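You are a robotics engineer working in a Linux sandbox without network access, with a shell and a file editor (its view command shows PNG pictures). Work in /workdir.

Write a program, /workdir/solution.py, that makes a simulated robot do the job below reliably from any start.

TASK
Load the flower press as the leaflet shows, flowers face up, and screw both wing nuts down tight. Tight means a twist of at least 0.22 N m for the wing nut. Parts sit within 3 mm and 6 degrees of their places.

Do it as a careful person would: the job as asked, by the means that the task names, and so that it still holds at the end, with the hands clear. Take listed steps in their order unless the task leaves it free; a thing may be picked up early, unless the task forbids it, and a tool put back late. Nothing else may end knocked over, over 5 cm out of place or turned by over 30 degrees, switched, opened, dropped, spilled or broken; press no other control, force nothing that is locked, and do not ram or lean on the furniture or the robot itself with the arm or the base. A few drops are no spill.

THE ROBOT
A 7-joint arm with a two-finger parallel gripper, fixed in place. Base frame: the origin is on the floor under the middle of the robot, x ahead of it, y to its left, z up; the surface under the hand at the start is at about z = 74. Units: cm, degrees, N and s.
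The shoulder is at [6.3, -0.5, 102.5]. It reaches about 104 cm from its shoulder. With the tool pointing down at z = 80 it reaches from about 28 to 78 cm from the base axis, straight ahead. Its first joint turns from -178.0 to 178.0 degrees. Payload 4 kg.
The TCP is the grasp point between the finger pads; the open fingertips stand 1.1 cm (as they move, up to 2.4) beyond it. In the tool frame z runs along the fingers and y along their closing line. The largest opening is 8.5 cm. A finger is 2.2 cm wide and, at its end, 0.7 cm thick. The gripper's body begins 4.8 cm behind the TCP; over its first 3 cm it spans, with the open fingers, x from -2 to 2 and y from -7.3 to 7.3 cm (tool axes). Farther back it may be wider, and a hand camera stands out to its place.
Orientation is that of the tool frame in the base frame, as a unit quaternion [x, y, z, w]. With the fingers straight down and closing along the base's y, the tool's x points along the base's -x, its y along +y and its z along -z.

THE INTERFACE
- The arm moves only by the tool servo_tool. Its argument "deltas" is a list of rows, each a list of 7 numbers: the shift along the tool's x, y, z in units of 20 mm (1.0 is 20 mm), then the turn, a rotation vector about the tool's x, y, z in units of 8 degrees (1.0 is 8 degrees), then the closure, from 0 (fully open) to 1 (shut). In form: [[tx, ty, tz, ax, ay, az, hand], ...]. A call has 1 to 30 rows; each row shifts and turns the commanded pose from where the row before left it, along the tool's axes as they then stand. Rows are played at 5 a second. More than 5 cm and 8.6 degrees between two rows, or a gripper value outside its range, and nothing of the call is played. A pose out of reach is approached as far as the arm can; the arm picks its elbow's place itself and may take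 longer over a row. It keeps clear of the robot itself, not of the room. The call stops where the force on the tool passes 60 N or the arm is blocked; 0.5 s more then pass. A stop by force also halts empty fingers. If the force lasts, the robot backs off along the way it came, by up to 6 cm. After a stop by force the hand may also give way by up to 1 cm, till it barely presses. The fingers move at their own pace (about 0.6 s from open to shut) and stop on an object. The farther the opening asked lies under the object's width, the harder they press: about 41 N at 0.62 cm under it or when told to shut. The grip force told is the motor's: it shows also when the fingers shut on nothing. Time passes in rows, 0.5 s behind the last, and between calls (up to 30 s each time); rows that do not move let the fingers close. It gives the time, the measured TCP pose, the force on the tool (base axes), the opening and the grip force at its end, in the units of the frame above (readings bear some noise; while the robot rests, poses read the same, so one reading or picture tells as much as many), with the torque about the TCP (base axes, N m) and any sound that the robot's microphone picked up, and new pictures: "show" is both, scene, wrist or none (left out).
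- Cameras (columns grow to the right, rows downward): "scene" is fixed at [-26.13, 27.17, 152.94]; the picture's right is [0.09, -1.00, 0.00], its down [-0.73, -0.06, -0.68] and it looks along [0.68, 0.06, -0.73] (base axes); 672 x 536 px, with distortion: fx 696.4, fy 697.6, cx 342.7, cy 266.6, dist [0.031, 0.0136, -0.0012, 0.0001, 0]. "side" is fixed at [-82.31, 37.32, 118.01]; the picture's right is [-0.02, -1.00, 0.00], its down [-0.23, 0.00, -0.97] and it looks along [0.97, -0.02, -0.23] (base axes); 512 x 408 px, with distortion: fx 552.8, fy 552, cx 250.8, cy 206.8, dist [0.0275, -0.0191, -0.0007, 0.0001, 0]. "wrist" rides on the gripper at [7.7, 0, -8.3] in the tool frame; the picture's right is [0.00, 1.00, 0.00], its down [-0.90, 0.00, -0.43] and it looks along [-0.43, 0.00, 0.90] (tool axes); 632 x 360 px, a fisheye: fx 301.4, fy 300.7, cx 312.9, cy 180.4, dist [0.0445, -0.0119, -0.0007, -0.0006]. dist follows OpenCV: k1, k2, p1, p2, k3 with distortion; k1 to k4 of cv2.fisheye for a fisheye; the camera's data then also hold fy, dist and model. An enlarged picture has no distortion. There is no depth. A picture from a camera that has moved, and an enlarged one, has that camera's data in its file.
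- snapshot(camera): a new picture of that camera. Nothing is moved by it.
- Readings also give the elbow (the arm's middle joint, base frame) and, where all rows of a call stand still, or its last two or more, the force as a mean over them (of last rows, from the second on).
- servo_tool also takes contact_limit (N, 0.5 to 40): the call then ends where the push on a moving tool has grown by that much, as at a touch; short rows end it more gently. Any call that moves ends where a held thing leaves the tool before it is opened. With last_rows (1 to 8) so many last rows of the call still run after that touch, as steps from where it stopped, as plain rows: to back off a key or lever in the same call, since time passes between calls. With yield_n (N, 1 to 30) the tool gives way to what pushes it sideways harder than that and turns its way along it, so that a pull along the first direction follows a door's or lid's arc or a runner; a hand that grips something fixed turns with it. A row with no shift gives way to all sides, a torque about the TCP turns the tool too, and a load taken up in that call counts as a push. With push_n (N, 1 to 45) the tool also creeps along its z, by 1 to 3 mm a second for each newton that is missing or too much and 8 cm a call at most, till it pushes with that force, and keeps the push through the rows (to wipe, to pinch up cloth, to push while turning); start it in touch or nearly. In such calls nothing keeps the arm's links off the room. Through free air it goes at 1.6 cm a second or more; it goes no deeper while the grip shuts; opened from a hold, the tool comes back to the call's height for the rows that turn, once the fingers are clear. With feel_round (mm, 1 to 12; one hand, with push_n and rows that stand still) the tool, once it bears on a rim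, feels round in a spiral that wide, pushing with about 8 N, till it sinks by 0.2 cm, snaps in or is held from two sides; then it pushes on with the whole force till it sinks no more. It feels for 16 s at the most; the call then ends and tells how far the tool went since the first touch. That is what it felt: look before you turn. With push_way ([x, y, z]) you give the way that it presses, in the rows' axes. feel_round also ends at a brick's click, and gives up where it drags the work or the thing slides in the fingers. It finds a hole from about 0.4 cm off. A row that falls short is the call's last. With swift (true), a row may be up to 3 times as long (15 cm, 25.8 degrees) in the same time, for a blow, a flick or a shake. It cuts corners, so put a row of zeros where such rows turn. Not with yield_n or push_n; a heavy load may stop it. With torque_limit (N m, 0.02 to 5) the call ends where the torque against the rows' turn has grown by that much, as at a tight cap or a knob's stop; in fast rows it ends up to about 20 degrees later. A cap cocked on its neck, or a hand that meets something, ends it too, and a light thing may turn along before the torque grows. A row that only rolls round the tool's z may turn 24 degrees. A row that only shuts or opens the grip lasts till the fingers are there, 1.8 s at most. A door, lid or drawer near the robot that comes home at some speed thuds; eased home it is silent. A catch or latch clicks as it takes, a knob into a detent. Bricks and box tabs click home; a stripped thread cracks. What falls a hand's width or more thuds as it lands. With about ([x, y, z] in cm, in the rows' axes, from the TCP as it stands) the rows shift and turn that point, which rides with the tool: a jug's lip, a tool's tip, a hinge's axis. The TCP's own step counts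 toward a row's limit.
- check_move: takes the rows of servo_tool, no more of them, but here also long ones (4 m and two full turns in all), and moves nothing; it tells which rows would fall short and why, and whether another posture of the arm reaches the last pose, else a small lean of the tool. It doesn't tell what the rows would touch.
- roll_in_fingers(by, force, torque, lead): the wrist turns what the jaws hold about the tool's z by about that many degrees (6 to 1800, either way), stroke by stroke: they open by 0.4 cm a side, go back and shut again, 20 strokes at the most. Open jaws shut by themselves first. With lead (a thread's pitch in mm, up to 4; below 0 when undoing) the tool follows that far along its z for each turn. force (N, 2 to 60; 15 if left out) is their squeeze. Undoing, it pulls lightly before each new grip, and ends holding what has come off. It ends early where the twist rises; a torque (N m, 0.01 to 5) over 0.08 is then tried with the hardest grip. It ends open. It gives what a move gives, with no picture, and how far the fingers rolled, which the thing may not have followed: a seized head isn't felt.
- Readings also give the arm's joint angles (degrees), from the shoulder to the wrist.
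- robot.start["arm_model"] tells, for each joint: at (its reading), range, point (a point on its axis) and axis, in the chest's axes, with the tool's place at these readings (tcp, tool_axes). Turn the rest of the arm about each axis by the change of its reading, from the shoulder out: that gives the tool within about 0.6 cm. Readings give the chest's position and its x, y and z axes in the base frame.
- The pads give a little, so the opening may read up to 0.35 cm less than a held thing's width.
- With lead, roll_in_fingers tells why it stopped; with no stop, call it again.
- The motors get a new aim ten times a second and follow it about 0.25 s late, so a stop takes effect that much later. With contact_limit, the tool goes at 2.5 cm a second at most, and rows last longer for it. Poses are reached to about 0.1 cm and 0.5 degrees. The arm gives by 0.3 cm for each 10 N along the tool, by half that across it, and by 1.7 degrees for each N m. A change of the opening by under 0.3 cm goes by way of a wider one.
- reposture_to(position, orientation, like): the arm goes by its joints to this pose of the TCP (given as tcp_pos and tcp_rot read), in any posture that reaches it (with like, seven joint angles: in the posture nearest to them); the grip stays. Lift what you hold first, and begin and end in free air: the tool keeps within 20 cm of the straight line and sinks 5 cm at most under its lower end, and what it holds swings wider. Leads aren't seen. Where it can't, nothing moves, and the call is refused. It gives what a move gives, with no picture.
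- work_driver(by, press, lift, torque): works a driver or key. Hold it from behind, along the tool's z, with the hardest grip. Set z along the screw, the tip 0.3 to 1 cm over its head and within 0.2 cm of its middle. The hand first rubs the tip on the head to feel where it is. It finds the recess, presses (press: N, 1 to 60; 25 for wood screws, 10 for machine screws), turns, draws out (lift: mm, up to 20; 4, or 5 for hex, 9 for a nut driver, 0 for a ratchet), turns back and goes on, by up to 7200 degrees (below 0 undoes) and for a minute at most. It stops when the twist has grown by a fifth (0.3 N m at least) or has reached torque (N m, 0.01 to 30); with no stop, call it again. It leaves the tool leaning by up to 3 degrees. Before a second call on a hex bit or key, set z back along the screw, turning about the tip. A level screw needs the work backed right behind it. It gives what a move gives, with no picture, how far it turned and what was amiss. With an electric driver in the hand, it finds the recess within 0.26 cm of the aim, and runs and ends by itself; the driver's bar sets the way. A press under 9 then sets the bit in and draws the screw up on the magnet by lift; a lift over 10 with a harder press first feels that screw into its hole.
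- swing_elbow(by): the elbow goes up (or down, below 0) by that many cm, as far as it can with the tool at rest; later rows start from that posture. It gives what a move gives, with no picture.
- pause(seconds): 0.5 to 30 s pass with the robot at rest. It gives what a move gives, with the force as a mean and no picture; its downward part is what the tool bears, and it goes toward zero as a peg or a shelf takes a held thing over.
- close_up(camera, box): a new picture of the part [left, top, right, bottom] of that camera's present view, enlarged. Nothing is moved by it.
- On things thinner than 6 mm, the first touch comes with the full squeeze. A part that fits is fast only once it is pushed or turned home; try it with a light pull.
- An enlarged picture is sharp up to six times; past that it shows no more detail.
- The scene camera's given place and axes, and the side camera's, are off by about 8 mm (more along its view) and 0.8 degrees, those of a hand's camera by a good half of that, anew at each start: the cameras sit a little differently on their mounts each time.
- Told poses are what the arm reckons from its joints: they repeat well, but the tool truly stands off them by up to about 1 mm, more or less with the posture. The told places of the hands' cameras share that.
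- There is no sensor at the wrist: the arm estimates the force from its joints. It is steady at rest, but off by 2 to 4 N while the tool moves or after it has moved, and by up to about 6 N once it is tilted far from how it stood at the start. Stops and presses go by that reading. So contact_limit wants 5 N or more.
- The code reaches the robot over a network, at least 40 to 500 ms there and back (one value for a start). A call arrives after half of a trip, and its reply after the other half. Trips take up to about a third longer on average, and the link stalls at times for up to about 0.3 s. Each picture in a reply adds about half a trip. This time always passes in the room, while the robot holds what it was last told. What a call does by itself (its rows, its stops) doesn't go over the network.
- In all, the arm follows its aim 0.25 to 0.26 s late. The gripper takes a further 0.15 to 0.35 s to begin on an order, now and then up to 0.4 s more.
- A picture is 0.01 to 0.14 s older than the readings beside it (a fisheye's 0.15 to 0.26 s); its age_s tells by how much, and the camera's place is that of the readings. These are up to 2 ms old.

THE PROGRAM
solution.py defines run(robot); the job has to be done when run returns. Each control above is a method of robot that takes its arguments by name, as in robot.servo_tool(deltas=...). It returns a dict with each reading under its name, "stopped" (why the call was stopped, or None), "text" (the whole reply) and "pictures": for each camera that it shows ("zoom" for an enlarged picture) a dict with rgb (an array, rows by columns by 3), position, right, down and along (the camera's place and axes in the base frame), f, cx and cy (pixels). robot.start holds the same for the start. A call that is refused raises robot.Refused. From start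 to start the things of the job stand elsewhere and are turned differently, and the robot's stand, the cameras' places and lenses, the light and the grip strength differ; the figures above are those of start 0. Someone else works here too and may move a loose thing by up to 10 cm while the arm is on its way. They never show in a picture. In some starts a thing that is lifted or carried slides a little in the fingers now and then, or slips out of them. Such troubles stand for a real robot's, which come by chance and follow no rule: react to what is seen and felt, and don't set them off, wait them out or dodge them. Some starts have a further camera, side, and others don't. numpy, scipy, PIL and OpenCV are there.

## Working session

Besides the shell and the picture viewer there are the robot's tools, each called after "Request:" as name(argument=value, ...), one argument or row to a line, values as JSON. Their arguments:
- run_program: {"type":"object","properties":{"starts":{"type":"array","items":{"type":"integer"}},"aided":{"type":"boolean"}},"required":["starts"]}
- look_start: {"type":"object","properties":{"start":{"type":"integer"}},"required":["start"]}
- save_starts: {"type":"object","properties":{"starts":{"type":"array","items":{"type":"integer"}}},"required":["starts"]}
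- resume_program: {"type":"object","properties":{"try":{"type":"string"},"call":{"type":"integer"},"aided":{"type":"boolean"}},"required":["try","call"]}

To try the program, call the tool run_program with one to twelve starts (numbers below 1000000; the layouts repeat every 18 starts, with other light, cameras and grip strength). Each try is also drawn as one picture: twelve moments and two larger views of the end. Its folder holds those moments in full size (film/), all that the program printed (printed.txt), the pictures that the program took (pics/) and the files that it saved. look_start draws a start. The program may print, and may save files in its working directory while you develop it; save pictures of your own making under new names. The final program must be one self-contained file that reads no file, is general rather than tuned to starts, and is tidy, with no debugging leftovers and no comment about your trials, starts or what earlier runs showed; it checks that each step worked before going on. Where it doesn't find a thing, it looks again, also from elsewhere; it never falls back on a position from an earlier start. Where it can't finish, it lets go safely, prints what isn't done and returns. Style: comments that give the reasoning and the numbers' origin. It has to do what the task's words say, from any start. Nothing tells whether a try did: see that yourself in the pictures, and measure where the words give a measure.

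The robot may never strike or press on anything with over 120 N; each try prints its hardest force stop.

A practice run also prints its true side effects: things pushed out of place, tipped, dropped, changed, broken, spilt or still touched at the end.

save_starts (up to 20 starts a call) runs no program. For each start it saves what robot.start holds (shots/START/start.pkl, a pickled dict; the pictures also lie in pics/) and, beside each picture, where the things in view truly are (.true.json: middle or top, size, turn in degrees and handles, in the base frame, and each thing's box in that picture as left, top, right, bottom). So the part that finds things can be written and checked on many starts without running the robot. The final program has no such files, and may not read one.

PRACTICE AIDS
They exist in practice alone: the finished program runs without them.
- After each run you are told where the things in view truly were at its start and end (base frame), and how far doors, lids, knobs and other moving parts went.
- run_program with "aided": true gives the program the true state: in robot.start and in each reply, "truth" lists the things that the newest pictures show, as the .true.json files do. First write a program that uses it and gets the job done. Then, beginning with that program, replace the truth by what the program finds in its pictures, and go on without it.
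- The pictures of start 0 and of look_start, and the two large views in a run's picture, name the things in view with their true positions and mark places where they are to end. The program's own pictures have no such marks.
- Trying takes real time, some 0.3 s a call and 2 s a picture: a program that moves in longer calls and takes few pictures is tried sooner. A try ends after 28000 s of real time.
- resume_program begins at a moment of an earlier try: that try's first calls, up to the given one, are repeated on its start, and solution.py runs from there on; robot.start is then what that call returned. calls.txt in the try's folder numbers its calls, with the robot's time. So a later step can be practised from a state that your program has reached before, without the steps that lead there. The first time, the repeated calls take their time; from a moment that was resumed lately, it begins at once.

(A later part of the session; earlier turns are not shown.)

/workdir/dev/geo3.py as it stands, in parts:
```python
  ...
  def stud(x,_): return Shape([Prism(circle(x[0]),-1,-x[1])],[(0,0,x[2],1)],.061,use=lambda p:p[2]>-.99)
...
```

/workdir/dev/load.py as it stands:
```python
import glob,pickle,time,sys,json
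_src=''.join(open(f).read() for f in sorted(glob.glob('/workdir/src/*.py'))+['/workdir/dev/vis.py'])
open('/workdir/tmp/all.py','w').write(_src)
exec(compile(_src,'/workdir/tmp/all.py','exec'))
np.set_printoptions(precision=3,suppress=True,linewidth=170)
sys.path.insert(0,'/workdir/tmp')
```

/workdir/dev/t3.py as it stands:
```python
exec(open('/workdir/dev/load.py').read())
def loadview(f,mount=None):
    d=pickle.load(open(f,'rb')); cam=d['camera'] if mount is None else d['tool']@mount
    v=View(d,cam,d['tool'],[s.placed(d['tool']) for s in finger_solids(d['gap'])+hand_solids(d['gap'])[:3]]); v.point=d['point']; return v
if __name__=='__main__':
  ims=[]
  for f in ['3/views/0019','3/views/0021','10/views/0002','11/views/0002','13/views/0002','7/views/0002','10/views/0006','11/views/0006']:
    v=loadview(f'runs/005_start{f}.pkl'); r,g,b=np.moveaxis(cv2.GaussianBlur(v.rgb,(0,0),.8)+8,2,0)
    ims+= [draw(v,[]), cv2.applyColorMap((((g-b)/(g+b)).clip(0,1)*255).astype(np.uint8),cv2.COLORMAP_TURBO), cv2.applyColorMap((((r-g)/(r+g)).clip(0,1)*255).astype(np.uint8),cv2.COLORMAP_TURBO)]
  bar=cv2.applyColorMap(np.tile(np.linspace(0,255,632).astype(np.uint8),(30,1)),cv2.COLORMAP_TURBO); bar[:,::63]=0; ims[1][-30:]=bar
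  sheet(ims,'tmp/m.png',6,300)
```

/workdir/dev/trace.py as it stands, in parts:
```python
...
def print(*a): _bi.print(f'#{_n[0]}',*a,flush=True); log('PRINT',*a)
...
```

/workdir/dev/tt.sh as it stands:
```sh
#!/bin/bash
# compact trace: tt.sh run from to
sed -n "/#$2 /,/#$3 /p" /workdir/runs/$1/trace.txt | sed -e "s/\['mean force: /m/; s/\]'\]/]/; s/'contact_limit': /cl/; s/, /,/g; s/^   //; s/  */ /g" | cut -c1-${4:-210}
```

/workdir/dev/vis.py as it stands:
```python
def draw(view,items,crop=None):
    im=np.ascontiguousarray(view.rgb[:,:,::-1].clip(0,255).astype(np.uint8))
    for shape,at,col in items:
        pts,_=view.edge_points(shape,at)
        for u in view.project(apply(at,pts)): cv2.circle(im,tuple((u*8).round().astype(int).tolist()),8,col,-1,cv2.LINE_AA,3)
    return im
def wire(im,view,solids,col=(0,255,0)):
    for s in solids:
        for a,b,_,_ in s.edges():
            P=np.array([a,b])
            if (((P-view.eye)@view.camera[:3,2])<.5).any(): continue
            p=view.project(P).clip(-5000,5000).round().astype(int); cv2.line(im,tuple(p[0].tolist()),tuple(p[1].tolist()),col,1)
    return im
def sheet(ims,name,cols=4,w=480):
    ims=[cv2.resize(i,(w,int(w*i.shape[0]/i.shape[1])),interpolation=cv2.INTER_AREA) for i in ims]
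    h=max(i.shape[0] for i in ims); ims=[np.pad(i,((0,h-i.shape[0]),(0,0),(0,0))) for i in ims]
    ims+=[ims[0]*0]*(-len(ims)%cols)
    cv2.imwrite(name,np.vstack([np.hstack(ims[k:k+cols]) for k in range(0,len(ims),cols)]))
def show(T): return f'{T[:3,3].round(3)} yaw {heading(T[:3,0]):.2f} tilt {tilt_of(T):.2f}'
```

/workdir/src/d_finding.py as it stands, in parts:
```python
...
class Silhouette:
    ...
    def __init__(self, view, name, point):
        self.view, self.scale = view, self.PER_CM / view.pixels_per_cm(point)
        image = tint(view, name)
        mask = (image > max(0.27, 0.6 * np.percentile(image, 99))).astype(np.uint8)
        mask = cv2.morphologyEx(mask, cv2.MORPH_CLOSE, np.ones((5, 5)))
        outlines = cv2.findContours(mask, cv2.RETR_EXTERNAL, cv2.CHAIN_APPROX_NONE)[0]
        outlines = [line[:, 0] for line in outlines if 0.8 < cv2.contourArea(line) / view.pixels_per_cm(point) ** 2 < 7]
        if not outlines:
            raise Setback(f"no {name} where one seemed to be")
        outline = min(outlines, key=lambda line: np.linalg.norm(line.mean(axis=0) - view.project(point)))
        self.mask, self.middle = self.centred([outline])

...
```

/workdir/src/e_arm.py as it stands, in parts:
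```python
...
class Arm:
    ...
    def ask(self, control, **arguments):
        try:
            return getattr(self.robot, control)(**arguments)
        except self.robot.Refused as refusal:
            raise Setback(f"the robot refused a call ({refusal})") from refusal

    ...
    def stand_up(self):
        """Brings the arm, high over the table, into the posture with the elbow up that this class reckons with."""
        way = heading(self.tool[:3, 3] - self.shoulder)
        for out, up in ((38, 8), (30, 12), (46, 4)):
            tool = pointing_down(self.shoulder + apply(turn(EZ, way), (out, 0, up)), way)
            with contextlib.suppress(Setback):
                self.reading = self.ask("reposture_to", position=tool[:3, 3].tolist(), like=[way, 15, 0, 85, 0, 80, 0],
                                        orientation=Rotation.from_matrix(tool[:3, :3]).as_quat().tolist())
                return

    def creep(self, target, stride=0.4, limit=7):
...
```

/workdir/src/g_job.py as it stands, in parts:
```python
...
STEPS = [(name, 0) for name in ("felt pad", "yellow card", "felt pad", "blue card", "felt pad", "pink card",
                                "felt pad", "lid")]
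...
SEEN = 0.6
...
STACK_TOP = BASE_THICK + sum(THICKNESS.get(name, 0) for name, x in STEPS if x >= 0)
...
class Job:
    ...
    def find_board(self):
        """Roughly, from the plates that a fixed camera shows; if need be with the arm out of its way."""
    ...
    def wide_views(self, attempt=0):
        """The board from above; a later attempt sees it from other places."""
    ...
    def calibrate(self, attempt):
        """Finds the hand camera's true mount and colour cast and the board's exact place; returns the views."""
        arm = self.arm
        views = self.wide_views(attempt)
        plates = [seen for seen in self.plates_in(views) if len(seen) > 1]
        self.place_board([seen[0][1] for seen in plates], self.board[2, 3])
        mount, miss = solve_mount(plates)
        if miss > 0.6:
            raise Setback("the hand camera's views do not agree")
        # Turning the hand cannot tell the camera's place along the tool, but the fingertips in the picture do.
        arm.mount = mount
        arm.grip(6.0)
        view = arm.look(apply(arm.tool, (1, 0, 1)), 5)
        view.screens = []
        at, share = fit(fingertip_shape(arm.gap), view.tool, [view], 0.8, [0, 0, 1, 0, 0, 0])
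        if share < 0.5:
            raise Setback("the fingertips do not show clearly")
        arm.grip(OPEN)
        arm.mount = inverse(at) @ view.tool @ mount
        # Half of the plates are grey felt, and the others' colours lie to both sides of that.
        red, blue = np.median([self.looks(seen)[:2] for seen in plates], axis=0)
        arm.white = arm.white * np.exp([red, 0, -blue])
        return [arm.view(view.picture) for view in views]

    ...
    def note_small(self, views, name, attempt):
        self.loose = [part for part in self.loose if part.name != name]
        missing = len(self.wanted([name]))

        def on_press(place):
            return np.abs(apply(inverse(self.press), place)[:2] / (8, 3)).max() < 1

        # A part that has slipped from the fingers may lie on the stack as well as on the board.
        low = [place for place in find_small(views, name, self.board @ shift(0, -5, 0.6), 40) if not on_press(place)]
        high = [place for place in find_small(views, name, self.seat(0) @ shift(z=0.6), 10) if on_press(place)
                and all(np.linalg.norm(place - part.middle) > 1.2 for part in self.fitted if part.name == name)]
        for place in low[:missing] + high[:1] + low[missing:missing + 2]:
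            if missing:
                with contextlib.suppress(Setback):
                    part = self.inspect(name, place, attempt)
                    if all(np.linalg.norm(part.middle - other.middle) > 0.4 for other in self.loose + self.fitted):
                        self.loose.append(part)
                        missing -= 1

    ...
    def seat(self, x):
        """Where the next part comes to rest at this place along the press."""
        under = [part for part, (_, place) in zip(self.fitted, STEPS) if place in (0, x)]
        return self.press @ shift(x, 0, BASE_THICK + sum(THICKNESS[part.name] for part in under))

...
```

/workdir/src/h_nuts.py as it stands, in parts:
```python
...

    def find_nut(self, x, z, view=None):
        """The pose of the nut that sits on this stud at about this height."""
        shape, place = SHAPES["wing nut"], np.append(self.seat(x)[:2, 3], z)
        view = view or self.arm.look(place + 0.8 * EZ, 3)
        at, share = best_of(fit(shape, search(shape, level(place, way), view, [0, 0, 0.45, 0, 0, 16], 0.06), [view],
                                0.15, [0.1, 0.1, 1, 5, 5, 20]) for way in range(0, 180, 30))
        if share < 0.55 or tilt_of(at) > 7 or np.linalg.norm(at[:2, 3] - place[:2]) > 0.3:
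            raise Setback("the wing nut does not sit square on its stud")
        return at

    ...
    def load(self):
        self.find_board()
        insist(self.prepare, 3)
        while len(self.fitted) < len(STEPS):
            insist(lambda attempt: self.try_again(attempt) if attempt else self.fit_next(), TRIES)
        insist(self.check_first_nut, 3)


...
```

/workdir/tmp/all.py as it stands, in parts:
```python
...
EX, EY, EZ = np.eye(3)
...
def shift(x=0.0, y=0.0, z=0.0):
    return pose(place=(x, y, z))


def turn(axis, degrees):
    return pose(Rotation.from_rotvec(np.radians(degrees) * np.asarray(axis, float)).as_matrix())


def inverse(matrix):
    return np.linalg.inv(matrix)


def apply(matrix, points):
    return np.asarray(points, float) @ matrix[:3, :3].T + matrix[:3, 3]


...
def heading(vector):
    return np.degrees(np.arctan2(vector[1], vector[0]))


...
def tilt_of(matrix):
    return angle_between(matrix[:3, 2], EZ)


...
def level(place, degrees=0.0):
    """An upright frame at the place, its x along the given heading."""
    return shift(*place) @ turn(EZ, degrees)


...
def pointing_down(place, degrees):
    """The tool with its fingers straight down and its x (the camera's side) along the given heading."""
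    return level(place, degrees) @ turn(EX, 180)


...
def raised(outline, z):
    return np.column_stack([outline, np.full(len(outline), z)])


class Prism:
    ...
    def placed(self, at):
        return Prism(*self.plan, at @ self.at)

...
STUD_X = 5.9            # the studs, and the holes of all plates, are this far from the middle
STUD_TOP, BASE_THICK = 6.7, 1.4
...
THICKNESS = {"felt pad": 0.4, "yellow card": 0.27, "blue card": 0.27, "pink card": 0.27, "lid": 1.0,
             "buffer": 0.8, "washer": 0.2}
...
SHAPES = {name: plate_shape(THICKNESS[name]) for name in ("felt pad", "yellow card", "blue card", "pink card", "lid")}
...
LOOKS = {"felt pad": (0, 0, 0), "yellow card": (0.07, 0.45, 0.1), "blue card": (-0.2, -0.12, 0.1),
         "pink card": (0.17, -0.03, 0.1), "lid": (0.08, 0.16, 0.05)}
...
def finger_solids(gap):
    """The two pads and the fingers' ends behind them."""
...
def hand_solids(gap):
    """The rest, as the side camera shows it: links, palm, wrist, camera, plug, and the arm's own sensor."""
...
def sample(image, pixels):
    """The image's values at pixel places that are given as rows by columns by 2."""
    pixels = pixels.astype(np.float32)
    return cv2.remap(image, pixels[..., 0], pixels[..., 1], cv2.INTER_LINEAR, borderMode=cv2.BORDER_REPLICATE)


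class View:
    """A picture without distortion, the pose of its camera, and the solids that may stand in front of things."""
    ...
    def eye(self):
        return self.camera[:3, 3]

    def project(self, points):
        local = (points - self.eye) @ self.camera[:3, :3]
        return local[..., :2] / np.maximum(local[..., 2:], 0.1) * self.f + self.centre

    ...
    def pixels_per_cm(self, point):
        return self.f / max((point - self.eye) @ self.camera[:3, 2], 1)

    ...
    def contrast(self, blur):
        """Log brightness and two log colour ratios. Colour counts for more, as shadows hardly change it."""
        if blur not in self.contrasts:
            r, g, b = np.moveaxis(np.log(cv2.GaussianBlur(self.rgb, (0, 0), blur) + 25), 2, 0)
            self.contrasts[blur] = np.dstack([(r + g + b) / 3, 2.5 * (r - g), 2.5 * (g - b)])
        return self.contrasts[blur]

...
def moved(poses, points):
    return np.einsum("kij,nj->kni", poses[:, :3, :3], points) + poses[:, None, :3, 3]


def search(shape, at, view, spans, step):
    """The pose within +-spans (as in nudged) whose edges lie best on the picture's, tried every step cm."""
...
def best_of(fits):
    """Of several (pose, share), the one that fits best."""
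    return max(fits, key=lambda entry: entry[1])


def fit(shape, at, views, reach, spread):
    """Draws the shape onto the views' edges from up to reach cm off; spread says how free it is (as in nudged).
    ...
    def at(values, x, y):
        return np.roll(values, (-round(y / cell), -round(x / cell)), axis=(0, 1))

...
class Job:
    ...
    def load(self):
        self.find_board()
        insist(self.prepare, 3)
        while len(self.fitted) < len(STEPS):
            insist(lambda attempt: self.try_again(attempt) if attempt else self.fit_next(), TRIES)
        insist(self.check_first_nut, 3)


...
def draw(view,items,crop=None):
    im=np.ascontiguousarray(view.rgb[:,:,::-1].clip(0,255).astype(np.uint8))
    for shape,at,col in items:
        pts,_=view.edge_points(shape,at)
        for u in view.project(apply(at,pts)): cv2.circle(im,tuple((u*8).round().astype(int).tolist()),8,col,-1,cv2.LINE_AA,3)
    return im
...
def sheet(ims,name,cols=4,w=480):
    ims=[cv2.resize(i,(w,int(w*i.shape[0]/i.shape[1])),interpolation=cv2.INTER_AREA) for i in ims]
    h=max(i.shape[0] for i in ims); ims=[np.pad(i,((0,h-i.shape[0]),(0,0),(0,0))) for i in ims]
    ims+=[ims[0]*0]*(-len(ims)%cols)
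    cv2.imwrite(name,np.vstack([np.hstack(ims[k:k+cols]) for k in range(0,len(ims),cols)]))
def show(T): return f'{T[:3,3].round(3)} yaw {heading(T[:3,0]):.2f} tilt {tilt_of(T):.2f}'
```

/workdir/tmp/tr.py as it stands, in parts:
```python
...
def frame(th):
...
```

Request:
run_program(
  starts=[19,18,2],
)

```text
start 19: the program ran to its end; ended at 8 s after 1 calls; force stops 0; side effects: none; picture: runs/017_start19/film.png
truly, at the start (base frame, cm): felt pad middle [24.9, 39.0, 76.2], turned -45.0 degrees; yellow flower card middle [62.4, 12.9, 76.1], turned -45.0 degrees; felt pad middle [30.5, 44.7, 76.2], turned -45.0 degrees; blue flower card middle [56.7, 7.2, 76.1], turned -45.0 degrees; felt pad middle [36.2, 50.3, 76.2], turned -45.0 degrees; pink flower card middle [68.0, 18.5, 76.1], turned -45.0 degrees; felt pad middle [41.9, 56.0, 76.2], turned -45.0 degrees; press lid middle [73.7, 24.2, 76.5], turned -45.0 degrees; rubber buffer middle [50.7, 45.7, 75.6], turned 125.0 degrees; washer middle [44.7, 31.0, 76.2], turned 135.0 degrees; rubber buffer middle [60.5, 39.0, 75.6], turned -86.0 degrees; washer middle [48.6, 27.0, 76.2], turned 135.0 degrees; wing nut middle [36.2, 30.8, 76.1], turned -176.0 degrees; wing nut middle [73.4, 10.3, 76.1], turned -140.0 degrees
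truly, at the end (base frame, cm): felt pad middle [24.9, 39.0, 76.2], turned -45.0 degrees; yellow flower card middle [62.4, 12.9, 76.1], turned -45.0 degrees; felt pad middle [30.5, 44.7, 76.2], turned -45.0 degrees; blue flower card middle [56.7, 7.2, 76.1], turned -45.0 degrees; felt pad middle [36.2, 50.3, 76.2], turned -45.0 degrees; pink flower card middle [68.0, 18.5, 76.1], turned -45.0 degrees; felt pad middle [41.9, 56.0, 76.2], turned -45.0 degrees; press lid middle [73.7, 24.2, 76.5], turned -45.0 degrees; rubber buffer middle [50.7, 45.7, 75.6], turned 125.0 degrees; washer middle [44.7, 31.0, 76.2], turned 135.0 degrees; rubber buffer middle [60.5, 39.0, 75.6], turned -86.0 degrees; washer middle [48.6, 27.0, 76.2], turned 135.0 degrees; wing nut middle [36.2, 30.8, 76.1], turned -176.0 degrees; wing nut middle [73.4, 10.3, 76.1], turned -140.0 degrees
#1 [-4.8, 9.3, 1.2, 85.4, -0.2, 85.5, 0.6] [43.88, -3.73, 110.47] 7.6 51
grip_force: 0.0
joint angles: [-4.8, 9.3, 1.2, 85.4, -0.2, 85.5, 0.6]
elbow: [12.79, -1.12, 144.0]
chest position: [0.0, 0.0, 102.48]
chest axes: [[1.0, 0.0, 0.0], [0.0, 1.0, 0.0], [0.0, 0.0, 1.0]]
#1 end cpu 0

start 18: the program ran to its end; ended at 8 s after 1 calls; force stops 0; side effects: none; picture: runs/017_start18/film.png
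truly, at the start (base frame, cm): felt pad middle [17.8, 39.0, 76.2], turned -45.0 degrees; yellow flower card middle [55.3, 12.9, 76.1], turned -45.0 degrees; felt pad middle [23.5, 44.7, 76.2], turned -45.0 degrees; blue flower card middle [49.6, 7.2, 76.1], turned -45.0 degrees; felt pad middle [29.1, 50.3, 76.2], turned -45.0 degrees; pink flower card middle [61.0, 18.5, 76.1], turned -45.0 degrees; felt pad middle [34.8, 56.0, 76.2], turned -45.0 degrees; press lid middle [66.6, 24.2, 76.5], turned -45.0 degrees; rubber buffer middle [23.9, 26.0, 74.9], turned 126.0 degrees; washer middle [37.6, 31.0, 76.2], turned 135.0 degrees; rubber buffer middle [48.9, 22.8, 75.6], turned -49.0 degrees; washer middle [41.6, 27.0, 76.2], turned 135.0 degrees; wing nut middle [34.6, 39.9, 76.1], turned 174.0 degrees; wing nut middle [36.6, 15.7, 76.1], turned -44.0 degrees; press base middle [46.3, 35.7, 78.5], turned -45.0 degrees
truly, at the end (base frame, cm): felt pad middle [17.8, 39.0, 76.2], turned -45.0 degrees; yellow flower card middle [55.3, 12.9, 76.1], turned -45.0 degrees; felt pad middle [23.5, 44.7, 76.2], turned -45.0 degrees; blue flower card middle [49.6, 7.2, 76.1], turned -45.0 degrees; felt pad middle [29.1, 50.3, 76.2], turned -45.0 degrees; pink flower card middle [61.0, 18.5, 76.1], turned -45.0 degrees; felt pad middle [34.8, 56.0, 76.2], turned -45.0 degrees; press lid middle [66.6, 24.2, 76.5], turned -45.0 degrees; rubber buffer middle [23.9, 26.0, 74.9], turned 126.0 degrees; washer middle [37.6, 31.0, 76.2], turned 135.0 degrees; rubber buffer middle [48.9, 22.8, 75.6], turned -49.0 degrees; washer middle [41.6, 27.0, 76.2], turned 135.0 degrees; wing nut middle [34.6, 39.9, 76.1], turned 174.0 degrees; wing nut middle [36.6, 15.7, 76.1], turned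 -44.0 degrees; press base middle [46.3, 35.7, 78.5], turned -45.0 degrees
#1 [7.8, 9.4, -5.2, 85.3, 0.9, 85.4, -0.7] [43.2, 8.05, 110.48] 7.9 2
grip_force: 0.1
joint angles: [7.8, 9.4, -5.2, 85.3, 0.9, 85.4, -0.7]
elbow: [12.91, 0.39, 144.0]
chest position: [0.02, 0.02, 102.48]
chest axes: [[1.0, 0.0, 0.0], [0.0, 1.0, 0.0], [0.0, 0.0, 1.0]]
#1 end cpu 0

start 2: the program ran to its end; ended at 0 s after 3 calls; force stops 0; side effects: none; picture: runs/017_start2/film.png
truly, at the start (base frame, cm): felt pad middle [21.4, 49.6, 76.2], turned -45.0 degrees; yellow flower card middle [58.8, 23.5, 76.1], turned -45.0 degrees; felt pad middle [27.0, 55.3, 76.2], turned -45.0 degrees; blue flower card middle [53.2, 17.8, 76.1], turned -45.0 degrees; felt pad middle [32.7, 61.0, 76.2], turned -45.0 degrees; pink flower card middle [64.5, 29.1, 76.1], turned -45.0 degrees; felt pad middle [38.3, 66.6, 76.2], turned -45.0 degrees; press lid middle [70.1, 34.8, 76.5], turned -45.0 degrees; rubber buffer middle [29.1, 39.4, 75.6], turned -154.0 degrees; washer middle [41.2, 41.6, 76.2], turned 135.0 degrees; rubber buffer middle [58.8, 37.8, 75.6], turned 142.0 degrees; washer middle [45.1, 37.6, 76.2], turned 135.0 degrees; wing nut middle [35.1, 43.0, 76.1], turned -60.0 degrees; wing nut middle [47.0, 57.7, 76.1], turned 132.0 degrees
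truly, at the end (base frame, cm): felt pad middle [21.4, 49.6, 76.2], turned -45.0 degrees; yellow flower card middle [58.8, 23.5, 76.1], turned -45.0 degrees; felt pad middle [27.0, 55.3, 76.2], turned -45.0 degrees; blue flower card middle [53.2, 17.8, 76.1], turned -45.0 degrees; felt pad middle [32.7, 61.0, 76.2], turned -45.0 degrees; pink flower card middle [64.5, 29.1, 76.1], turned -45.0 degrees; felt pad middle [38.3, 66.6, 76.2], turned -45.0 degrees; press lid middle [70.1, 34.8, 76.5], turned -45.0 degrees; rubber buffer middle [29.1, 39.4, 75.6], turned -154.0 degrees; washer middle [41.2, 41.6, 76.2], turned 135.0 degrees; rubber buffer middle [58.8, 37.8, 75.6], turned 142.0 degrees; washer middle [45.1, 37.6, 76.2], turned 135.0 degrees; wing nut middle [35.1, 43.0, 76.1], turned -60.0 degrees; wing nut middle [47.0, 57.7, 76.1], turned 132.0 degrees
#0 the robot refused a call (it found no way there; nothing moved)
#0 the robot refused a call (it found no way there; nothing moved)
#0 the robot refused a call (it found no way there; nothing moved)
#0 [93.5, 22.6, -4.8, 83.3, 1.9, 74.1, 81.5] [0.39, 45.97, 101.83] 0.0 grip_force: 0.2
joint angles: [93.5, 22.6, -4.8, 83.3, 1.9, 74.1, 81.5]
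elbow: [5.6, 16.09, 141.32]
chest position: [0.02, 0.02, 102.48]
chest axes: [[1.0, 0.0, 0.0], [0.0, 1.0, 0.0], [0.0, 0.0, 1.0]]
#0 end cpu 0
```

```bash
cd /workdir; cat > tmp/a.py <<'E'
import sys; sys.argv=['x']; __name__='x'
exec(open('/workdir/dev/t3.py').read())
import glob,subprocess
from multiprocessing import Pool
def one(f):
    v=loadview(f); v.rgb=(v.rgb/pickle.load(open(f,'rb'))['white']).astype(np.float32)
    shape=SHAPES['wing nut']; place=v.point-0.8*EZ; out=[]
    for spans,step in (([0,0,.45,0,0,16],.06),([.25,.25,.45,0,0,16],.08)):
        t=time.time(); at,sh=best_of(fit(shape,search(shape,level(place,w),v,spans,step),[v],.15,[1,1,1,5,5,20]) for w in range(0,180,30))
        out.append((round(sh,2),round(tilt_of(at),1),round(np.linalg.norm(at[:2,3]-place[:2]),2),round(at[2,3]-75.2,2),round(time.time()-t,1)))
    return f[9:],out
fs=[]
for s in (20,23,26,27):
    ks=subprocess.getoutput(f"grep -B1 'look r=3$' runs/015_start{s}/trace.txt | grep -A1 ' grip ' | grep look").split('\n')
    fs+=[f'runs/015_start{s}/views/{int(k.split()[0][1:]):04d}.pkl' for k in ks if k]
R=Pool(4).map(one,fs); print(len(R))
for f,o in R:
    if min(o[0][0],o[1][0])<.78 or o[1][2]>.2: print(f,np.array(o).tolist())
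E
nproc; python3 tmp/a.py
```

```text
2Traceback (most recent call last):
  File "/workdir/tmp/a.py", line 16, in <module>
    R=Pool(4).map(one,fs); print(len(R))
    return self._map_async(func, iterable, mapstar, chunksize).get()
           ~~~~~~~~~~~~~~~~~~~~~~~~~~~~~~~~~~~~~~~~~~~~~~~~~~~~~~~^^
    raise self._value
    put(task)
    ~~~^^^^^^
    self._send_bytes(_ForkingPickler.dumps(obj))
                     ~~~~~~~~~~~~~~~~~~~~~^^^^^
    cls(buf, protocol).dump(obj)
    ~~~~~~~~~~~~~~~~~~~~~~~^^^^^
_pickle.PicklingError: Can't pickle <function one at 0x7f1fe712b2e0>: import of module 'x' failed
```

```bash
cd /workdir; cat > dev/off.py <<'E'
# offline helpers: exec(open('/workdir/dev/off.py').read())
exec(open('/workdir/dev/load.py').read())
import subprocess
def loadview(f,mount=None,white=None):
    d=pickle.load(open(f,'rb')); cam=d['camera'] if mount is None else d['tool']@mount
    v=View({**d,'rgb':d['rgb']/(d['white'] if white is None else white)},cam,d['tool'],[s.placed(d['tool']) for s in finger_solids(d['gap'])+hand_solids(d['gap'])[:4]]); v.point=d['point']; v.name=f; return v
def state(run,k=0): return pickle.load(open(sorted(glob.glob(f'/workdir/runs/{run}/state_*'),key=lambda f:int(f.split('_')[-1][:-4]))[k],'rb'))
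E
sed -i "1,2d; s/R=Pool(4).map(one,fs)/R=list(map(one,fs))/; s/v=loadview(f); v.rgb.*/v=loadview(f)/" tmp/a.py; sed -i "1i exec(open('/workdir/dev/off.py').read())" tmp/a.py; python3 tmp/a.py
```

```text
79
start20/views/0630.pkl [[0.43, 4.6, 0.1, 5.9, 0.1], [0.9, 0.3, 0.15, 5.81, 1.3]]
start20/views/0644.pkl [[0.47, 5.2, 0.47, 6.37, 0.1], [0.91, 0.5, 0.15, 5.83, 1.3]]
start20/views/0694.pkl [[0.46, 2.2, 0.27, 5.47, 0.1], [0.91, 0.3, 0.21, 5.83, 1.3]]
start23/views/0536.pkl [[0.51, 3.5, 0.12, 5.7, 0.2], [0.87, 0.6, 0.11, 5.78, 1.3]]
start27/views/0335.pkl [[0.5, 0.3, 0.14, 6.09, 0.1], [0.94, 0.4, 0.13, 6.11, 1.3]]
start27/views/0359.pkl [[0.46, 4.3, 0.11, 6.0, 0.1], [0.92, 0.3, 0.12, 5.95, 1.4]]
```

```bash
cd /workdir; grep -h -i 'sound\|crack\|thud' runs/015_start*/trace.txt | sed 's/.*gap/gap/' | cut -c1-160 | sort | uniq -c | sort -rn | head; for s in 23 26 20; do echo == $s; grep -E "roll_by.*torque_limit|FIT.*find_nut|>> (tighten|start_nut)" runs/015_start$s/trace.txt | awk '/find_nut/{l=$0;next} {if(l)print l; l=""; print} END{print l}' | tail -9 | sed -e "s/, /,/g; s/  */ /g; s/{[^}]*}//; s/p\[[^]]*\] //; s/moved.*//; s/stopped in//; s/the commanded.*//" | cut -c1-190; done
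```

```text
== 23
 #529 t954.5 roll_by n=19  F[0.3,-0.2,-0.9] T[0.03,0.04,0.05] gap 1.32 37.8 j[-28,62,24,68,-104] 
FIT 204 find_nut wing nut share 0.90 at [5.872 0.031 5.899] yaw 162.21 tilt 0.23 
 #534 t965.9 roll_by n=19  F[-2.9,0.3,-2.0] T[-0.37,-0.19,-0.18] gap 1.32 37.5 j[-31,61,27,69,-106] 
FIT 205 find_nut wing nut share 0.91 at [ 5.967 -0.043 5.833] yaw 161.77 tilt 0.47 
>> tighten 5.9 cpu 105
 #545 t989.2 roll_by n=19  F[0.2,2.5,-1.7] T[-0.22,-0.06,-0.01] gap 1.25 37.6 j[-43,61,39,72,-48]  row 13: the torque grew by the amount asked; 
FIT 206 find_nut wing nut share 0.88 at [ 5.89 -0.035 5.838] yaw 68.24 tilt 0.20 
 #551 t996.5 roll_by n=9  F[0.4,1.5,-1.7] T[-0.08,-0.3,-0.18] gap 1.25 37.9 j[-53,62,48,75,-61]  row 5: the torque grew by the amount asked; 
FIT 208 find_nut wing nut share 0.91 at [ 5.877 -0.039 5.838] yaw 56.81 tilt 0.21 
== 26
FIT 180 find_nut wing nut share 0.90 at [5.847 0.046 6.009] yaw 170.66 tilt 0.08 
 #519 t990.1 roll_by n=19  F[-1.0,-2.6,2.0] T[0.04,0.18,0.15] gap 1.32 30.1 j[-13,81,10,56,-98] 
FIT 182 find_nut wing nut share 0.56 at [5.812 0.05 5.953] yaw -172.44 tilt 0.18 
 #524 t1002.3 roll_by n=19  F[1.1,-1.1,2.7] T[0.24,0.17,0.19] gap 1.32 29.9 j[-27,81,24,58,-108] 
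FIT 183 find_nut wing nut share 0.89 at [5.839 0.037 5.858] yaw 170.83 tilt 0.73 
 #530 t1015.2 roll_by n=19  F[2.3,0.5,1.7] T[0.07,0.13,-0.1] gap 1.25 29.6 j[-50,80,43,65,-30]  row 10: the torque grew by the amount asked; 
FIT 184 find_nut wing nut share 0.90 at [ 5.821 -0.055 5.901] yaw 101.77 tilt 0.44 
 #540 t1028.4 roll_by n=12  F[1.6,0.9,2.9] T[0.08,-0.06,0.19] gap 1.25 30.0 j[-58,80,50,70,-50]  row 5: the torque grew by the amount asked; 
FIT 186 find_nut wing nut share 0.89 at [ 5.885 -0.034 5.889] yaw 86.42 tilt 0.24 
== 20
FIT 309 find_nut wing nut share 0.87 at [5.898 0.016 5.89 ] yaw 88.87 tilt 0.70 
>> tighten 5.9 cpu 181
 #642 t1206.6 roll_by n=10  F[0.6,1.9,0.1] T[-0.09,0.08,-0.13] gap 1.25 20.3 j[-39,55,35,74,-46]  row 5: the torque grew by the amount asked; 
FIT 310 find_nut wing nut share 0.95 at [5.884 0.096 5.855] yaw 77.97 tilt 0.39 
>> tighten 5.9 cpu 186
 #685 t1276.0 roll_by n=9  F[2.8,0.0,-0.2] T[-0.02,0.36,0.01] gap 1.25 20.6 j[-20,55,18,70,-46]  row 5: the torque grew by the amount asked; 
FIT 311 find_nut wing nut share 0.89 at [5.866 0.026 5.88 ] yaw 71.78 tilt 0.28 
 #692 t1283.4 roll_by n=8  F[2.4,0.5,-0.1] T[0.03,0.1,-0.01] gap 1.25 20.4 j[-30,55,27,72,-56]  row 5: the torque grew by the amount asked; 
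```

```bash
cd /workdir; for r in "141 147" "193 199"; do dev/tt.sh 015_start20 $r 175 | grep -v settle; done; grep 'GRASP blue' runs/015_start20/trace.txt | cut -c1-190; dev/tt.sh 015_start20 246 256 175 | grep -v settle
```

```text
#141 t299.1 follow n=13 p[52.91,35.49,80.52] F[1.1,-1.0,-0.2] T[0.14,0.1,0.04] gap 6.11 0.1 j[7,78,-7,51,104] m[1.33,-0.89,-0.47]
#142 look r=8.90684671661213
FIT 110 take blue card share 1.00 at [ 6.47 -5.093 0.443] yaw 1.17 tilt 10.89 moved [ 0.061 0.021 -0.045] [-0.3 -0.2 0. ]
#143 t302.2 follow n=12 {cl7} p[53.12,35.71,77.63] F[1.4,-0.4,0.6] T[0.03,0.22,-0.05] gap 6.11 0.2 j[7,77,-7,48,104] m[1.34,-0.35,0.45]
#145 t304.6 grip n=1 p[53.14,35.72,77.62] F[1.8,-0.2,3.0] T[0.03,0.41,-0.17] gap 4.86 1.6 j[7,77,-7,49,104] m[1.64,-0.35,1.63]
#146 t306.7 follow n=8 p[53.1,35.74,80.53] F[0.1,1.6,0.5] T[-0.27,0.08,-0.15] gap 4.83 0.0 j[7,76,-7,52,104] m[0.1,1.4,0.5]
>> thread_on 0 cpu 88
#147 t309.4 follow n=9 p[52.46,44.05,85.83] F[0.5,-0.7,-0.1] T[0.22,0.25,-0.09] gap 4.83 0.0 j[8,38,-6,88,95] m[0.37,-0.7,0.1]
#193 t410.1 follow n=11 p[52.99,35.55,80.43] F[1.3,-0.1,-0.4] T[0.2,0.23,0.08] gap 6.11 0.0 j[50,78,-47,63,-50] m[1.05,0.01,-0.64]
#194 look r=8.90684671661213
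FIT 150 take blue card share 0.98 at [ 6.433 -5.293 0.459] yaw 0.71 tilt 10.59 moved [-0.063 -0.013 -0.007] [-0.2 0.1 -0. ]
#195 t414.0 follow n=12 {cl7} p[53.01,35.59,77.77] F[2.3,-0.9,-0.3] T[0.02,0.31,0.04] gap 6.11 0.1 j[48,78,-48,61,-48] m[1.91,-1.07,-0.46]
#197 t416.3 grip n=1 p[52.98,35.6,77.66] F[2.0,-0.4,1.6] T[0.01,0.32,-0.02] gap 4.86 1.3 j[48,78,-48,61,-48] m[1.99,-0.71,0.6]
#198 t418.5 follow n=8 p[52.93,35.65,80.51] F[1.4,0.6,0.1] T[-0.16,0.2,-0.07] gap 4.83 0.1 j[50,78,-47,64,-49] m[1.42,0.82,0.08]
>> thread_on 0 cpu 121
#199 t421.2 follow n=9 p[52.53,44.14,85.9] F[1.1,0.6,-0.2] T[-0.01,0.23,0.13] gap 4.83 0.0 j[49,38,-42,94,-73] m[1.08,0.71,-0.02]
GRASP blue card w 5.00 open 6.10 tool [ 22.484 -17.815   2.499] yaw -179.95 tilt 180.00 roll -114 in hand [-0.    -0.     1.695] yaw -180.00 tilt 180.00 next 0.0
GRASP blue card w 5.00 open 6.10 tool [ 9.793 -5.202  2.327] yaw -178.81 tilt 176.86 roll -99 in hand [3.35  0.019 1.843] yaw -180.00 tilt 172.00 next 0.0
GRASP blue card w 5.00 open 6.10 tool [ 9.822 -5.305  2.302] yaw 0.72 tilt 177.23 roll 81 in hand [-3.35  -0.019  1.844] yaw 0.00 tilt 172.00 next 0.0
GRASP blue card w 5.00 open 6.10 tool [ 9.414 -5.544  2.281] yaw 0.51 tilt 177.18 roll 82 in hand [-3.    -0.019  1.844] yaw -0.00 tilt 172.00 next 0.0
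#246 look r=8.90684671661213
FIT 189 take blue card share 0.96 at [ 6.393 -5.506 0.432] yaw 0.47 tilt 10.09 moved [-0.044 -0.018 -0.013] [-0.7 0.1 -0.1]
#247 t525.8 follow n=12 {cl7} p[52.55,35.68,77.58] F[-1.0,-1.1,-0.2] T[0.24,-0.01,-0.09] gap 6.11 0.1 j[47,78,-47,60,-50] m[-0.93,-1.44,-0.35]
#250 t529.4 grip n=1 p[52.54,35.7,77.45] F[0.2,0.0,-0.3] T[0.09,0.07,-0.12] gap 4.99 2.8 j[47,79,-47,60,-50] m[0.15,0.01,-0.28]
#251 t531.5 follow n=8 p[52.56,35.79,80.43] F[0.7,0.4,1.2] T[-0.16,0.23,-0.17] gap 4.99 3.1 j[48,78,-45,63,-52] m[0.69,0.41,1.15]
>> thread_on 0 cpu 154
#252 t534.5 follow n=10 p[52.22,44.2,85.74] F[0.8,0.5,0.3] T[-0.12,0.09,-0.1] gap 4.99 2.5 j[48,39,-41,94,-74] m[0.8,0.53,0.23]
#253 look r=9
FIT 190 look_in_hand blue card share 0.93 at [ 0.157 -0.07 8.742] yaw -0.26 tilt 1.24 moved [-0.009 -0.012 0.007] [-1. 0.3 -0.4]
#254 t536.3 follow n=5 p[52.12,44.32,84.01] F[1.7,-0.2,1.3] T[0.03,0.13,-0.09] gap 4.99 2.4 j[48,43,-40,90,-72] m[1.8,-0.09,1.11]
>> slide_down cpu 154
#255 t539.1 follow n=11 {cl6} p[52.09,44.32,82.75] F[1.6,-1.0,2.2] T[0.17,0.23,-0.02] gap 4.99 2.4 j[47,44,-41,88,-71] m[1.6,-0.91,2.05]
#256 look r=9
```

```bash
cd /workdir; cat > tmp/a.py <<'E'
exec(open('/workdir/dev/off.py').read())
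s=state('015_start20',3); print(s['board'][:3,3],s['skew'],s['mount'][:3,3])
ims=[draw(loadview(f'runs/015_start20/views/{k:04d}.pkl'),[]) for k in (142,194,246)]
sheet(ims,'tmp/m.png',3,450)
E
python3 tmp/a.py; dev/tt.sh 015_start20 144 145 175; dev/tt.sh 015_start20 196 197 175;  dev/tt.sh 015_start20 248 250 175
```

```text
[49.892 46.326 75.154] [ 0.051  0.023 -0.022] [ 7.603 -0.156 -7.837]
#144 t303.4 settle n=3 p[53.12,35.7,77.52] F[1.6,-0.3,0.8] T[0.07,0.3,-0.09] gap 6.11 0.1 j[7,77,-7,48,104] m[1.59,-0.22,0.8]
#145 t304.6 grip n=1 p[53.14,35.72,77.62] F[1.8,-0.2,3.0] T[0.03,0.41,-0.17] gap 4.86 1.6 j[7,77,-7,49,104] m[1.64,-0.35,1.63]
#196 t415.1 settle n=3 p[52.97,35.58,77.55] F[2.2,-1.0,-0.5] T[0.05,0.34,0.04] gap 6.11 0.1 j[48,78,-48,61,-48] m[2.17,-0.98,-0.44]
#197 t416.3 grip n=1 p[52.98,35.6,77.66] F[2.0,-0.4,1.6] T[0.01,0.32,-0.02] gap 4.86 1.3 j[48,78,-48,61,-48] m[1.99,-0.71,0.6]
#248 t527.0 settle n=3 p[52.56,35.72,77.45] F[-0.2,-1.1,-0.5] T[0.27,0.07,-0.1] gap 6.11 0.1 j[47,78,-46,61,-50] m[-0.33,-1.05,-0.32]
#249 t528.2 settle n=3 p[52.54,35.71,77.45] F[0.2,0.0,-0.1] T[0.1,0.04,-0.12] gap 6.11 0.1 j[47,79,-47,60,-50] m[0.26,-0.03,-0.13]
#250 t529.4 grip n=1 p[52.54,35.7,77.45] F[0.2,0.0,-0.3] T[0.09,0.07,-0.12] gap 4.99 2.8 j[47,79,-47,60,-50] m[0.15,0.01,-0.28]
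```

View /workdir/tmp/m.png

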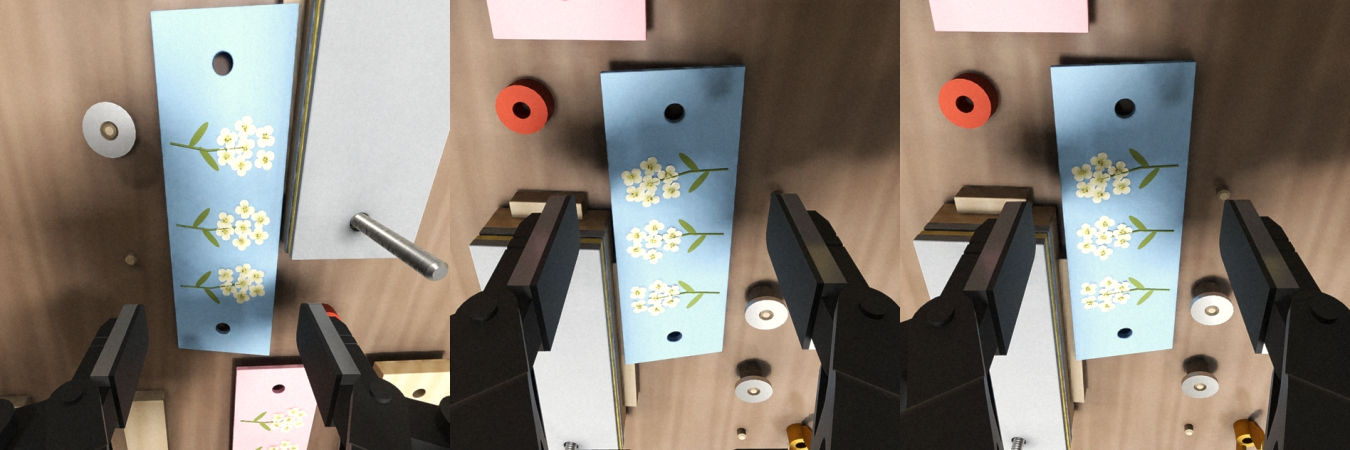

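```bash
cd /workdir; cat > dev/ed.py <<'E'
def sub(f,a,b):
    f='/workdir/src/'+f; s=open(f).read(); assert s.count(a)==1,(f,a,s.count(a)); open(f,'w').write(s.replace(a,b))
E
python3 - <<'E'
exec(open('/workdir/dev/ed.py').read())
sub('h_nuts.py','''        at, share = best_of(fit(shape, search(shape, level(place, way), view, [0, 0, 0.45, 0, 0, 16], 0.06), [view],
                                0.15, [0.1, 0.1, 1, 5, 5, 20]) for way in range(0, 180, 30))
        if share < 0.55 or tilt_of(at) > 7 or np.linalg.norm(at[:2, 3] - place[:2]) > 0.3:''',
'''        # The arm's error changes by up to 2 mm as the wrist rolls, so the nut is also sought to the sides.
        at, share = best_of(fit(shape, search(shape, level(place, way), view, [0.21, 0.21, 0.51, 0, 0, 16], 0.1), [view],
                                0.15, [1, 1, 1, 5, 5, 20]) for way in range(0, 180, 30))
        if share < SEEN or not self.on_stud(at):''')
sub('h_nuts.py','''    def find_nut(self''','''    def on_stud(self, at):
        """Whether a nut at this pose sits square on a stud. It may then be on the thread, and must not be lifted."""
        x, y, z = apply(inverse(self.press), at[:3, 3])
        return tilt_of(at) < 8 and np.hypot(abs(x) - STUD_X, y) < 0.4 and z > STACK_TOP - 0.5

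    def find_nut(self''')
sub('g_job.py','''        under = [part for part, (_, place) in zip(self.fitted, STEPS) if place in (0, x)]
        return self.press @ shift(x, 0, BASE_THICK + sum(THICKNESS[part.name] for part in under))''',
'''        under = [THICKNESS.get(name, 0) for name, place in STEPS[:len(self.fitted)] if place in (0, x)]
        return self.press @ shift(x, 0, BASE_THICK + sum(under))''')
sub('g_job.py','''                    if all(np.linalg.norm(part.middle - other.middle) > 0.4 for other in self.loose + self.fitted):''',
'''                    known = any(np.linalg.norm(part.middle - other.middle) < 0.4 for other in self.loose + self.fitted)
                    if not known and not (name == "wing nut" and self.on_stud(part.at)):''')
sub('d_finding.py','''        mask = (image > max(0.27, 0.6 * np.percentile(image, 99))).astype(np.uint8)
''','''        mask = (image > max(0.27, 0.6 * np.percentile(image, 99))).astype(np.uint8)
        if name == "wing nut":  # brass that mirrors the lamp is white, and the hub's top is up to 0.7 cm from a wing
            near = cv2.distanceTransform(1 - mask, cv2.DIST_L2, 3) < 0.8 * view.pixels_per_cm(point)
            mask |= near & (view.rgb[..., 1] > max(200, 1.2 * np.percentile(view.rgb[..., 1], 85)))
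''')
sub('h_nuts.py','''        self.find_board()
''','''        self.find_board()
''')
sub('g_job.py','''        arm = self.arm
        views = self.wide_views(attempt)
        plates = [seen''','''        arm = self.arm
        arm.stand_up()
        views = self.wide_views(attempt)
        plates = [seen''')
sub('e_arm.py','''        """Brings the arm, high over the table, into the posture with the elbow up that this class reckons with."""
        way = heading(self.tool[:3, 3] - self.shoulder)
        for out, up in ((38, 8), (30, 12), (46, 4)):
            tool = pointing_down(self.shoulder + apply(turn(EZ, way), (out, 0, up)), way)
            with contextlib.suppress(Setback):
                self.reading = self.ask("reposture_to", position=tool[:3, 3].tolist(), like=[way, 15, 0, 85, 0, 80, 0],
                                        orientation=Rotation.from_matrix(tool[:3, :3]).as_quat().tolist())
                return
''','''        """If the elbow is out to the side, brings it up, as this class reckons with; that is done high in the air."""
        for aside, (out, up) in itertools.product((0, 20, -20), ((38, 8), (30, 12), (46, 4))):
            if abs(self.reading["joint angles"][2]) > 50:
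                way = heading(self.tool[:3, 3] - self.shoulder) + aside
                tool = pointing_down(self.shoulder + apply(turn(EZ, way), (out, 0, up)), way)
                with contextlib.suppress(Setback):
                    self.reading = self.ask("reposture_to", position=tool[:3, 3].tolist(), like=[way, 15, 0, 85, 0, 80, 0],
                                            orientation=Rotation.from_matrix(tool[:3, :3]).as_quat().tolist())
''')
E
cat > tmp/fall.py <<'E'
def plate_poses(values):
    poses = np.tile(np.eye(4), (len(values), 1, 1))
    poses[:, :3, :3] = Rotation.from_euler("xyz", values[:, 3:], degrees=True).as_matrix()
    poses[:, :3, 3] = values[:, :3]
    return poses

def find_fallen(views, name, frame, half, others):
    border = np.array([(x, y, 0, np.sign(y)) for x in np.arange(-6, 6.1, 1.5) for y in (-2.5, 2.5)]
                      + [(x, y, np.sign(x), 0) for x in (-7.5, 7.5) for y in (-1.4, 0, 1.4)])
    colour = 2.5 * np.array(LOOKS[name][:2])
    random = np.random.default_rng(0)

    def merit(values, margin):
        poses = frame @ plate_poses(values)
        points = raised(np.vstack([border[:, :2] + way * margin * border[:, 2:] for way in (-1, 1)]), 0)
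        total = 0
        for view in views:
            image = view.contrast(round(max(1, 0.4 * margin * view.pixels_per_cm(frame[:3, 3]))))
            inner, outer = np.split(sample(image, view.project(moved(poses, points))), 2, axis=1)
            edge = np.tanh(np.linalg.norm(inner - outer, axis=2) / 0.3)
            own = np.exp(-(np.linalg.norm(inner[..., 1:] - colour, axis=2) / 0.4) ** 2)
            total = total + (edge * own).mean(axis=1)
        for other in others:
            total *= np.linalg.norm(poses[:, :3, 3] - other, axis=1) > 1.5
        return total / len(views)

    values = random.uniform(-1, 1, (90000, 6)) * [half, half, 1, 1, 1, 90]
    values[:, 3:5] = values[:, 3:5] ** 3 * [75, 35]
    values[:, 2] = np.abs(np.sin(np.radians(values[:, 3:5]))) @ [2.5, 7.5] + 0.3 + 6 * values[:, 2] ** 4
    scores = np.concatenate([merit(some, 0.9) for some in np.split(values, 9)])
    seeds = []
    for index in np.argsort(-scores)[:2000]:
        if len(seeds) < 24 and all(np.abs((values[index] - seed) / [2, 2, 2, 30, 12, 15]).max() > 1 for seed in seeds):
            seeds.append(values[index])
    seeds = np.array(seeds)
    for margin in np.geomspace(0.9, 0.15, 16):
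        steps = random.normal(size=(len(seeds), 160, 6)) * margin * [1, 1, 1, 22, 8, 8] * random.uniform(0.2, 1, (len(seeds), 160, 1))
        steps[:, 0] = 0
        tried = seeds[:, None] + steps
        scores = merit(tried.reshape(-1, 6), margin).reshape(len(seeds), -1)
        seeds = tried[np.arange(len(seeds)), scores.argmax(axis=1)]
    order = np.argsort(-scores.max(axis=1))
    return [(at, s) for at, s in zip((frame @ plate_poses(seeds[order])), scores.max(axis=1)[order])]
E
cat > tmp/a.py <<'E'
exec(open('/workdir/dev/off.py').read()); exec(open('/workdir/tmp/fall.py').read())
ims=[]
for run,ks,name in (('015_start24',(110,112,122),'felt pad'),('015_start20',(157,161,167),'blue card'),('015_start24',(247,251,257),'felt pad')):
    fs=sorted(glob.glob(f'runs/{run}/views/*.pkl')); fs=[min(fs,key=lambda f:abs(int(f[-8:-4])-k)) for k in ks]
    vs=[loadview(f) for f in fs]; B=state(run)['board']; t=time.time()
    R=find_fallen(vs,name,B,10,[]); print(run,round(time.time()-t,1))
    for at,s in R[:8]:
        T,q=fit(SHAPES[name],at@shift(z=-THICKNESS[name]),vs,.3,[1,1,1,10,5,5]); print('  ',round(s,2),show(inverse(B)@at),'->',round(q,2),show(inverse(B)@T))
    ims+=[draw(v,[(SHAPES[name],R[0][0],(0,255,0))]) for v in vs]
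sheet(ims,'tmp/m.png',5,320)
E
python3 tmp/a.py
```

```text
015_start24 3.9
   0.83 [-0.522  4.537  1.613] yaw -2.84 tilt 23.80 -> 0.76 [-0.478  4.31   1.325] yaw -2.84 tilt 23.00
   0.82 [-0.516  4.537  1.639] yaw -3.18 tilt 23.95 -> 0.76 [-0.478  4.311  1.325] yaw -2.85 tilt 23.04
   0.82 [-0.527  4.549  1.614] yaw -3.10 tilt 23.86 -> 0.76 [-0.478  4.311  1.326] yaw -2.84 tilt 23.04
   0.82 [-0.51   4.545  1.596] yaw -2.90 tilt 23.76 -> 0.76 [-0.477  4.311  1.326] yaw -2.83 tilt 23.02
   0.82 [-0.498  4.526  1.641] yaw -2.72 tilt 23.63 -> 0.76 [-0.477  4.31   1.327] yaw -2.83 tilt 23.01
   0.82 [-0.535  4.547  1.607] yaw -2.75 tilt 24.08 -> 0.76 [-0.478  4.311  1.326] yaw -2.83 tilt 23.01
   0.82 [-0.485  4.538  1.602] yaw -2.95 tilt 24.25 -> 0.76 [-0.478  4.31   1.327] yaw -2.83 tilt 22.99
   0.82 [-0.515  4.528  1.609] yaw -3.44 tilt 24.33 -> 0.76 [-0.478  4.31   1.327] yaw -2.84 tilt 23.02
015_start20 3.9
   0.35 [ 6.44  -5.186  0.445] yaw 0.64 tilt 0.61 -> 1.0 [ 6.458 -5.233  0.472] yaw 0.62 tilt 9.53
   0.35 [ 6.428 -5.197  0.487] yaw 0.80 tilt 0.27 -> 1.0 [ 6.458 -5.234  0.472] yaw 0.62 tilt 9.49
   0.35 [ 6.442 -5.192  0.405] yaw 0.74 tilt 1.27 -> 1.0 [ 6.458 -5.233  0.472] yaw 0.62 tilt 9.58
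   0.35 [ 6.443 -5.189  0.494] yaw 0.71 tilt 0.34 -> 1.0 [ 6.458 -5.233  0.472] yaw 0.62 tilt 9.50
   0.35 [ 6.456 -5.184  0.44 ] yaw 0.62 tilt 0.88 -> 1.0 [ 6.458 -5.233  0.472] yaw 0.62 tilt 9.56
   0.35 [ 6.414 -5.169  0.413] yaw 0.66 tilt 0.40 -> 1.0 [ 6.458 -5.233  0.472] yaw 0.62 tilt 9.52
   0.35 [ 6.42  -5.177  0.429] yaw 0.73 tilt 0.98 -> 1.0 [ 6.458 -5.233  0.472] yaw 0.62 tilt 9.56
   0.35 [ 6.458 -5.218  0.466] yaw 0.54 tilt 0.98 -> 1.0 [ 6.458 -5.233  0.472] yaw 0.62 tilt 9.57
015_start24 5.8
   0.11 [ 0.694 -8.331  3.565] yaw 14.78 tilt 71.98 -> 0.13 [ 0.49  -8.348  3.374] yaw 17.70 tilt 73.02
   0.07 [ 6.18  -3.556 -0.331] yaw 67.90 tilt 52.64 -> 0.11 [ 5.805 -3.471  0.261] yaw 66.20 tilt 53.03
   0.07 [ 9.125 -5.863 -0.588] yaw 36.02 tilt 58.34 -> 0.1 [ 9.008 -5.607 -0.684] yaw 35.04 tilt 57.64
   0.06 [ 3.529 -3.027  1.347] yaw 86.23 tilt 54.04 -> 0.15 [ 3.306 -3.006  0.664] yaw 87.17 tilt 50.49
   0.06 [ 8.942 -6.746  1.772] yaw 27.05 tilt 65.61 -> 0.13 [ 8.952 -6.527  1.508] yaw 25.92 tilt 62.55
   0.06 [ 4.655 -3.421  3.013] yaw 70.35 tilt 91.06 -> 0.16 [ 5.011 -3.553  2.898] yaw 71.83 tilt 89.67
   0.06 [ 6.787 -4.334  2.144] yaw 55.17 tilt 59.82 -> 0.1 [ 6.439 -4.066  2.02 ] yaw 56.11 tilt 55.73
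   0.06 [ 5.077 -3.598  3.116] yaw 68.50 tilt 59.35 -> 0.13 [ 4.982 -3.428  2.326] yaw 67.98 tilt 55.88
```

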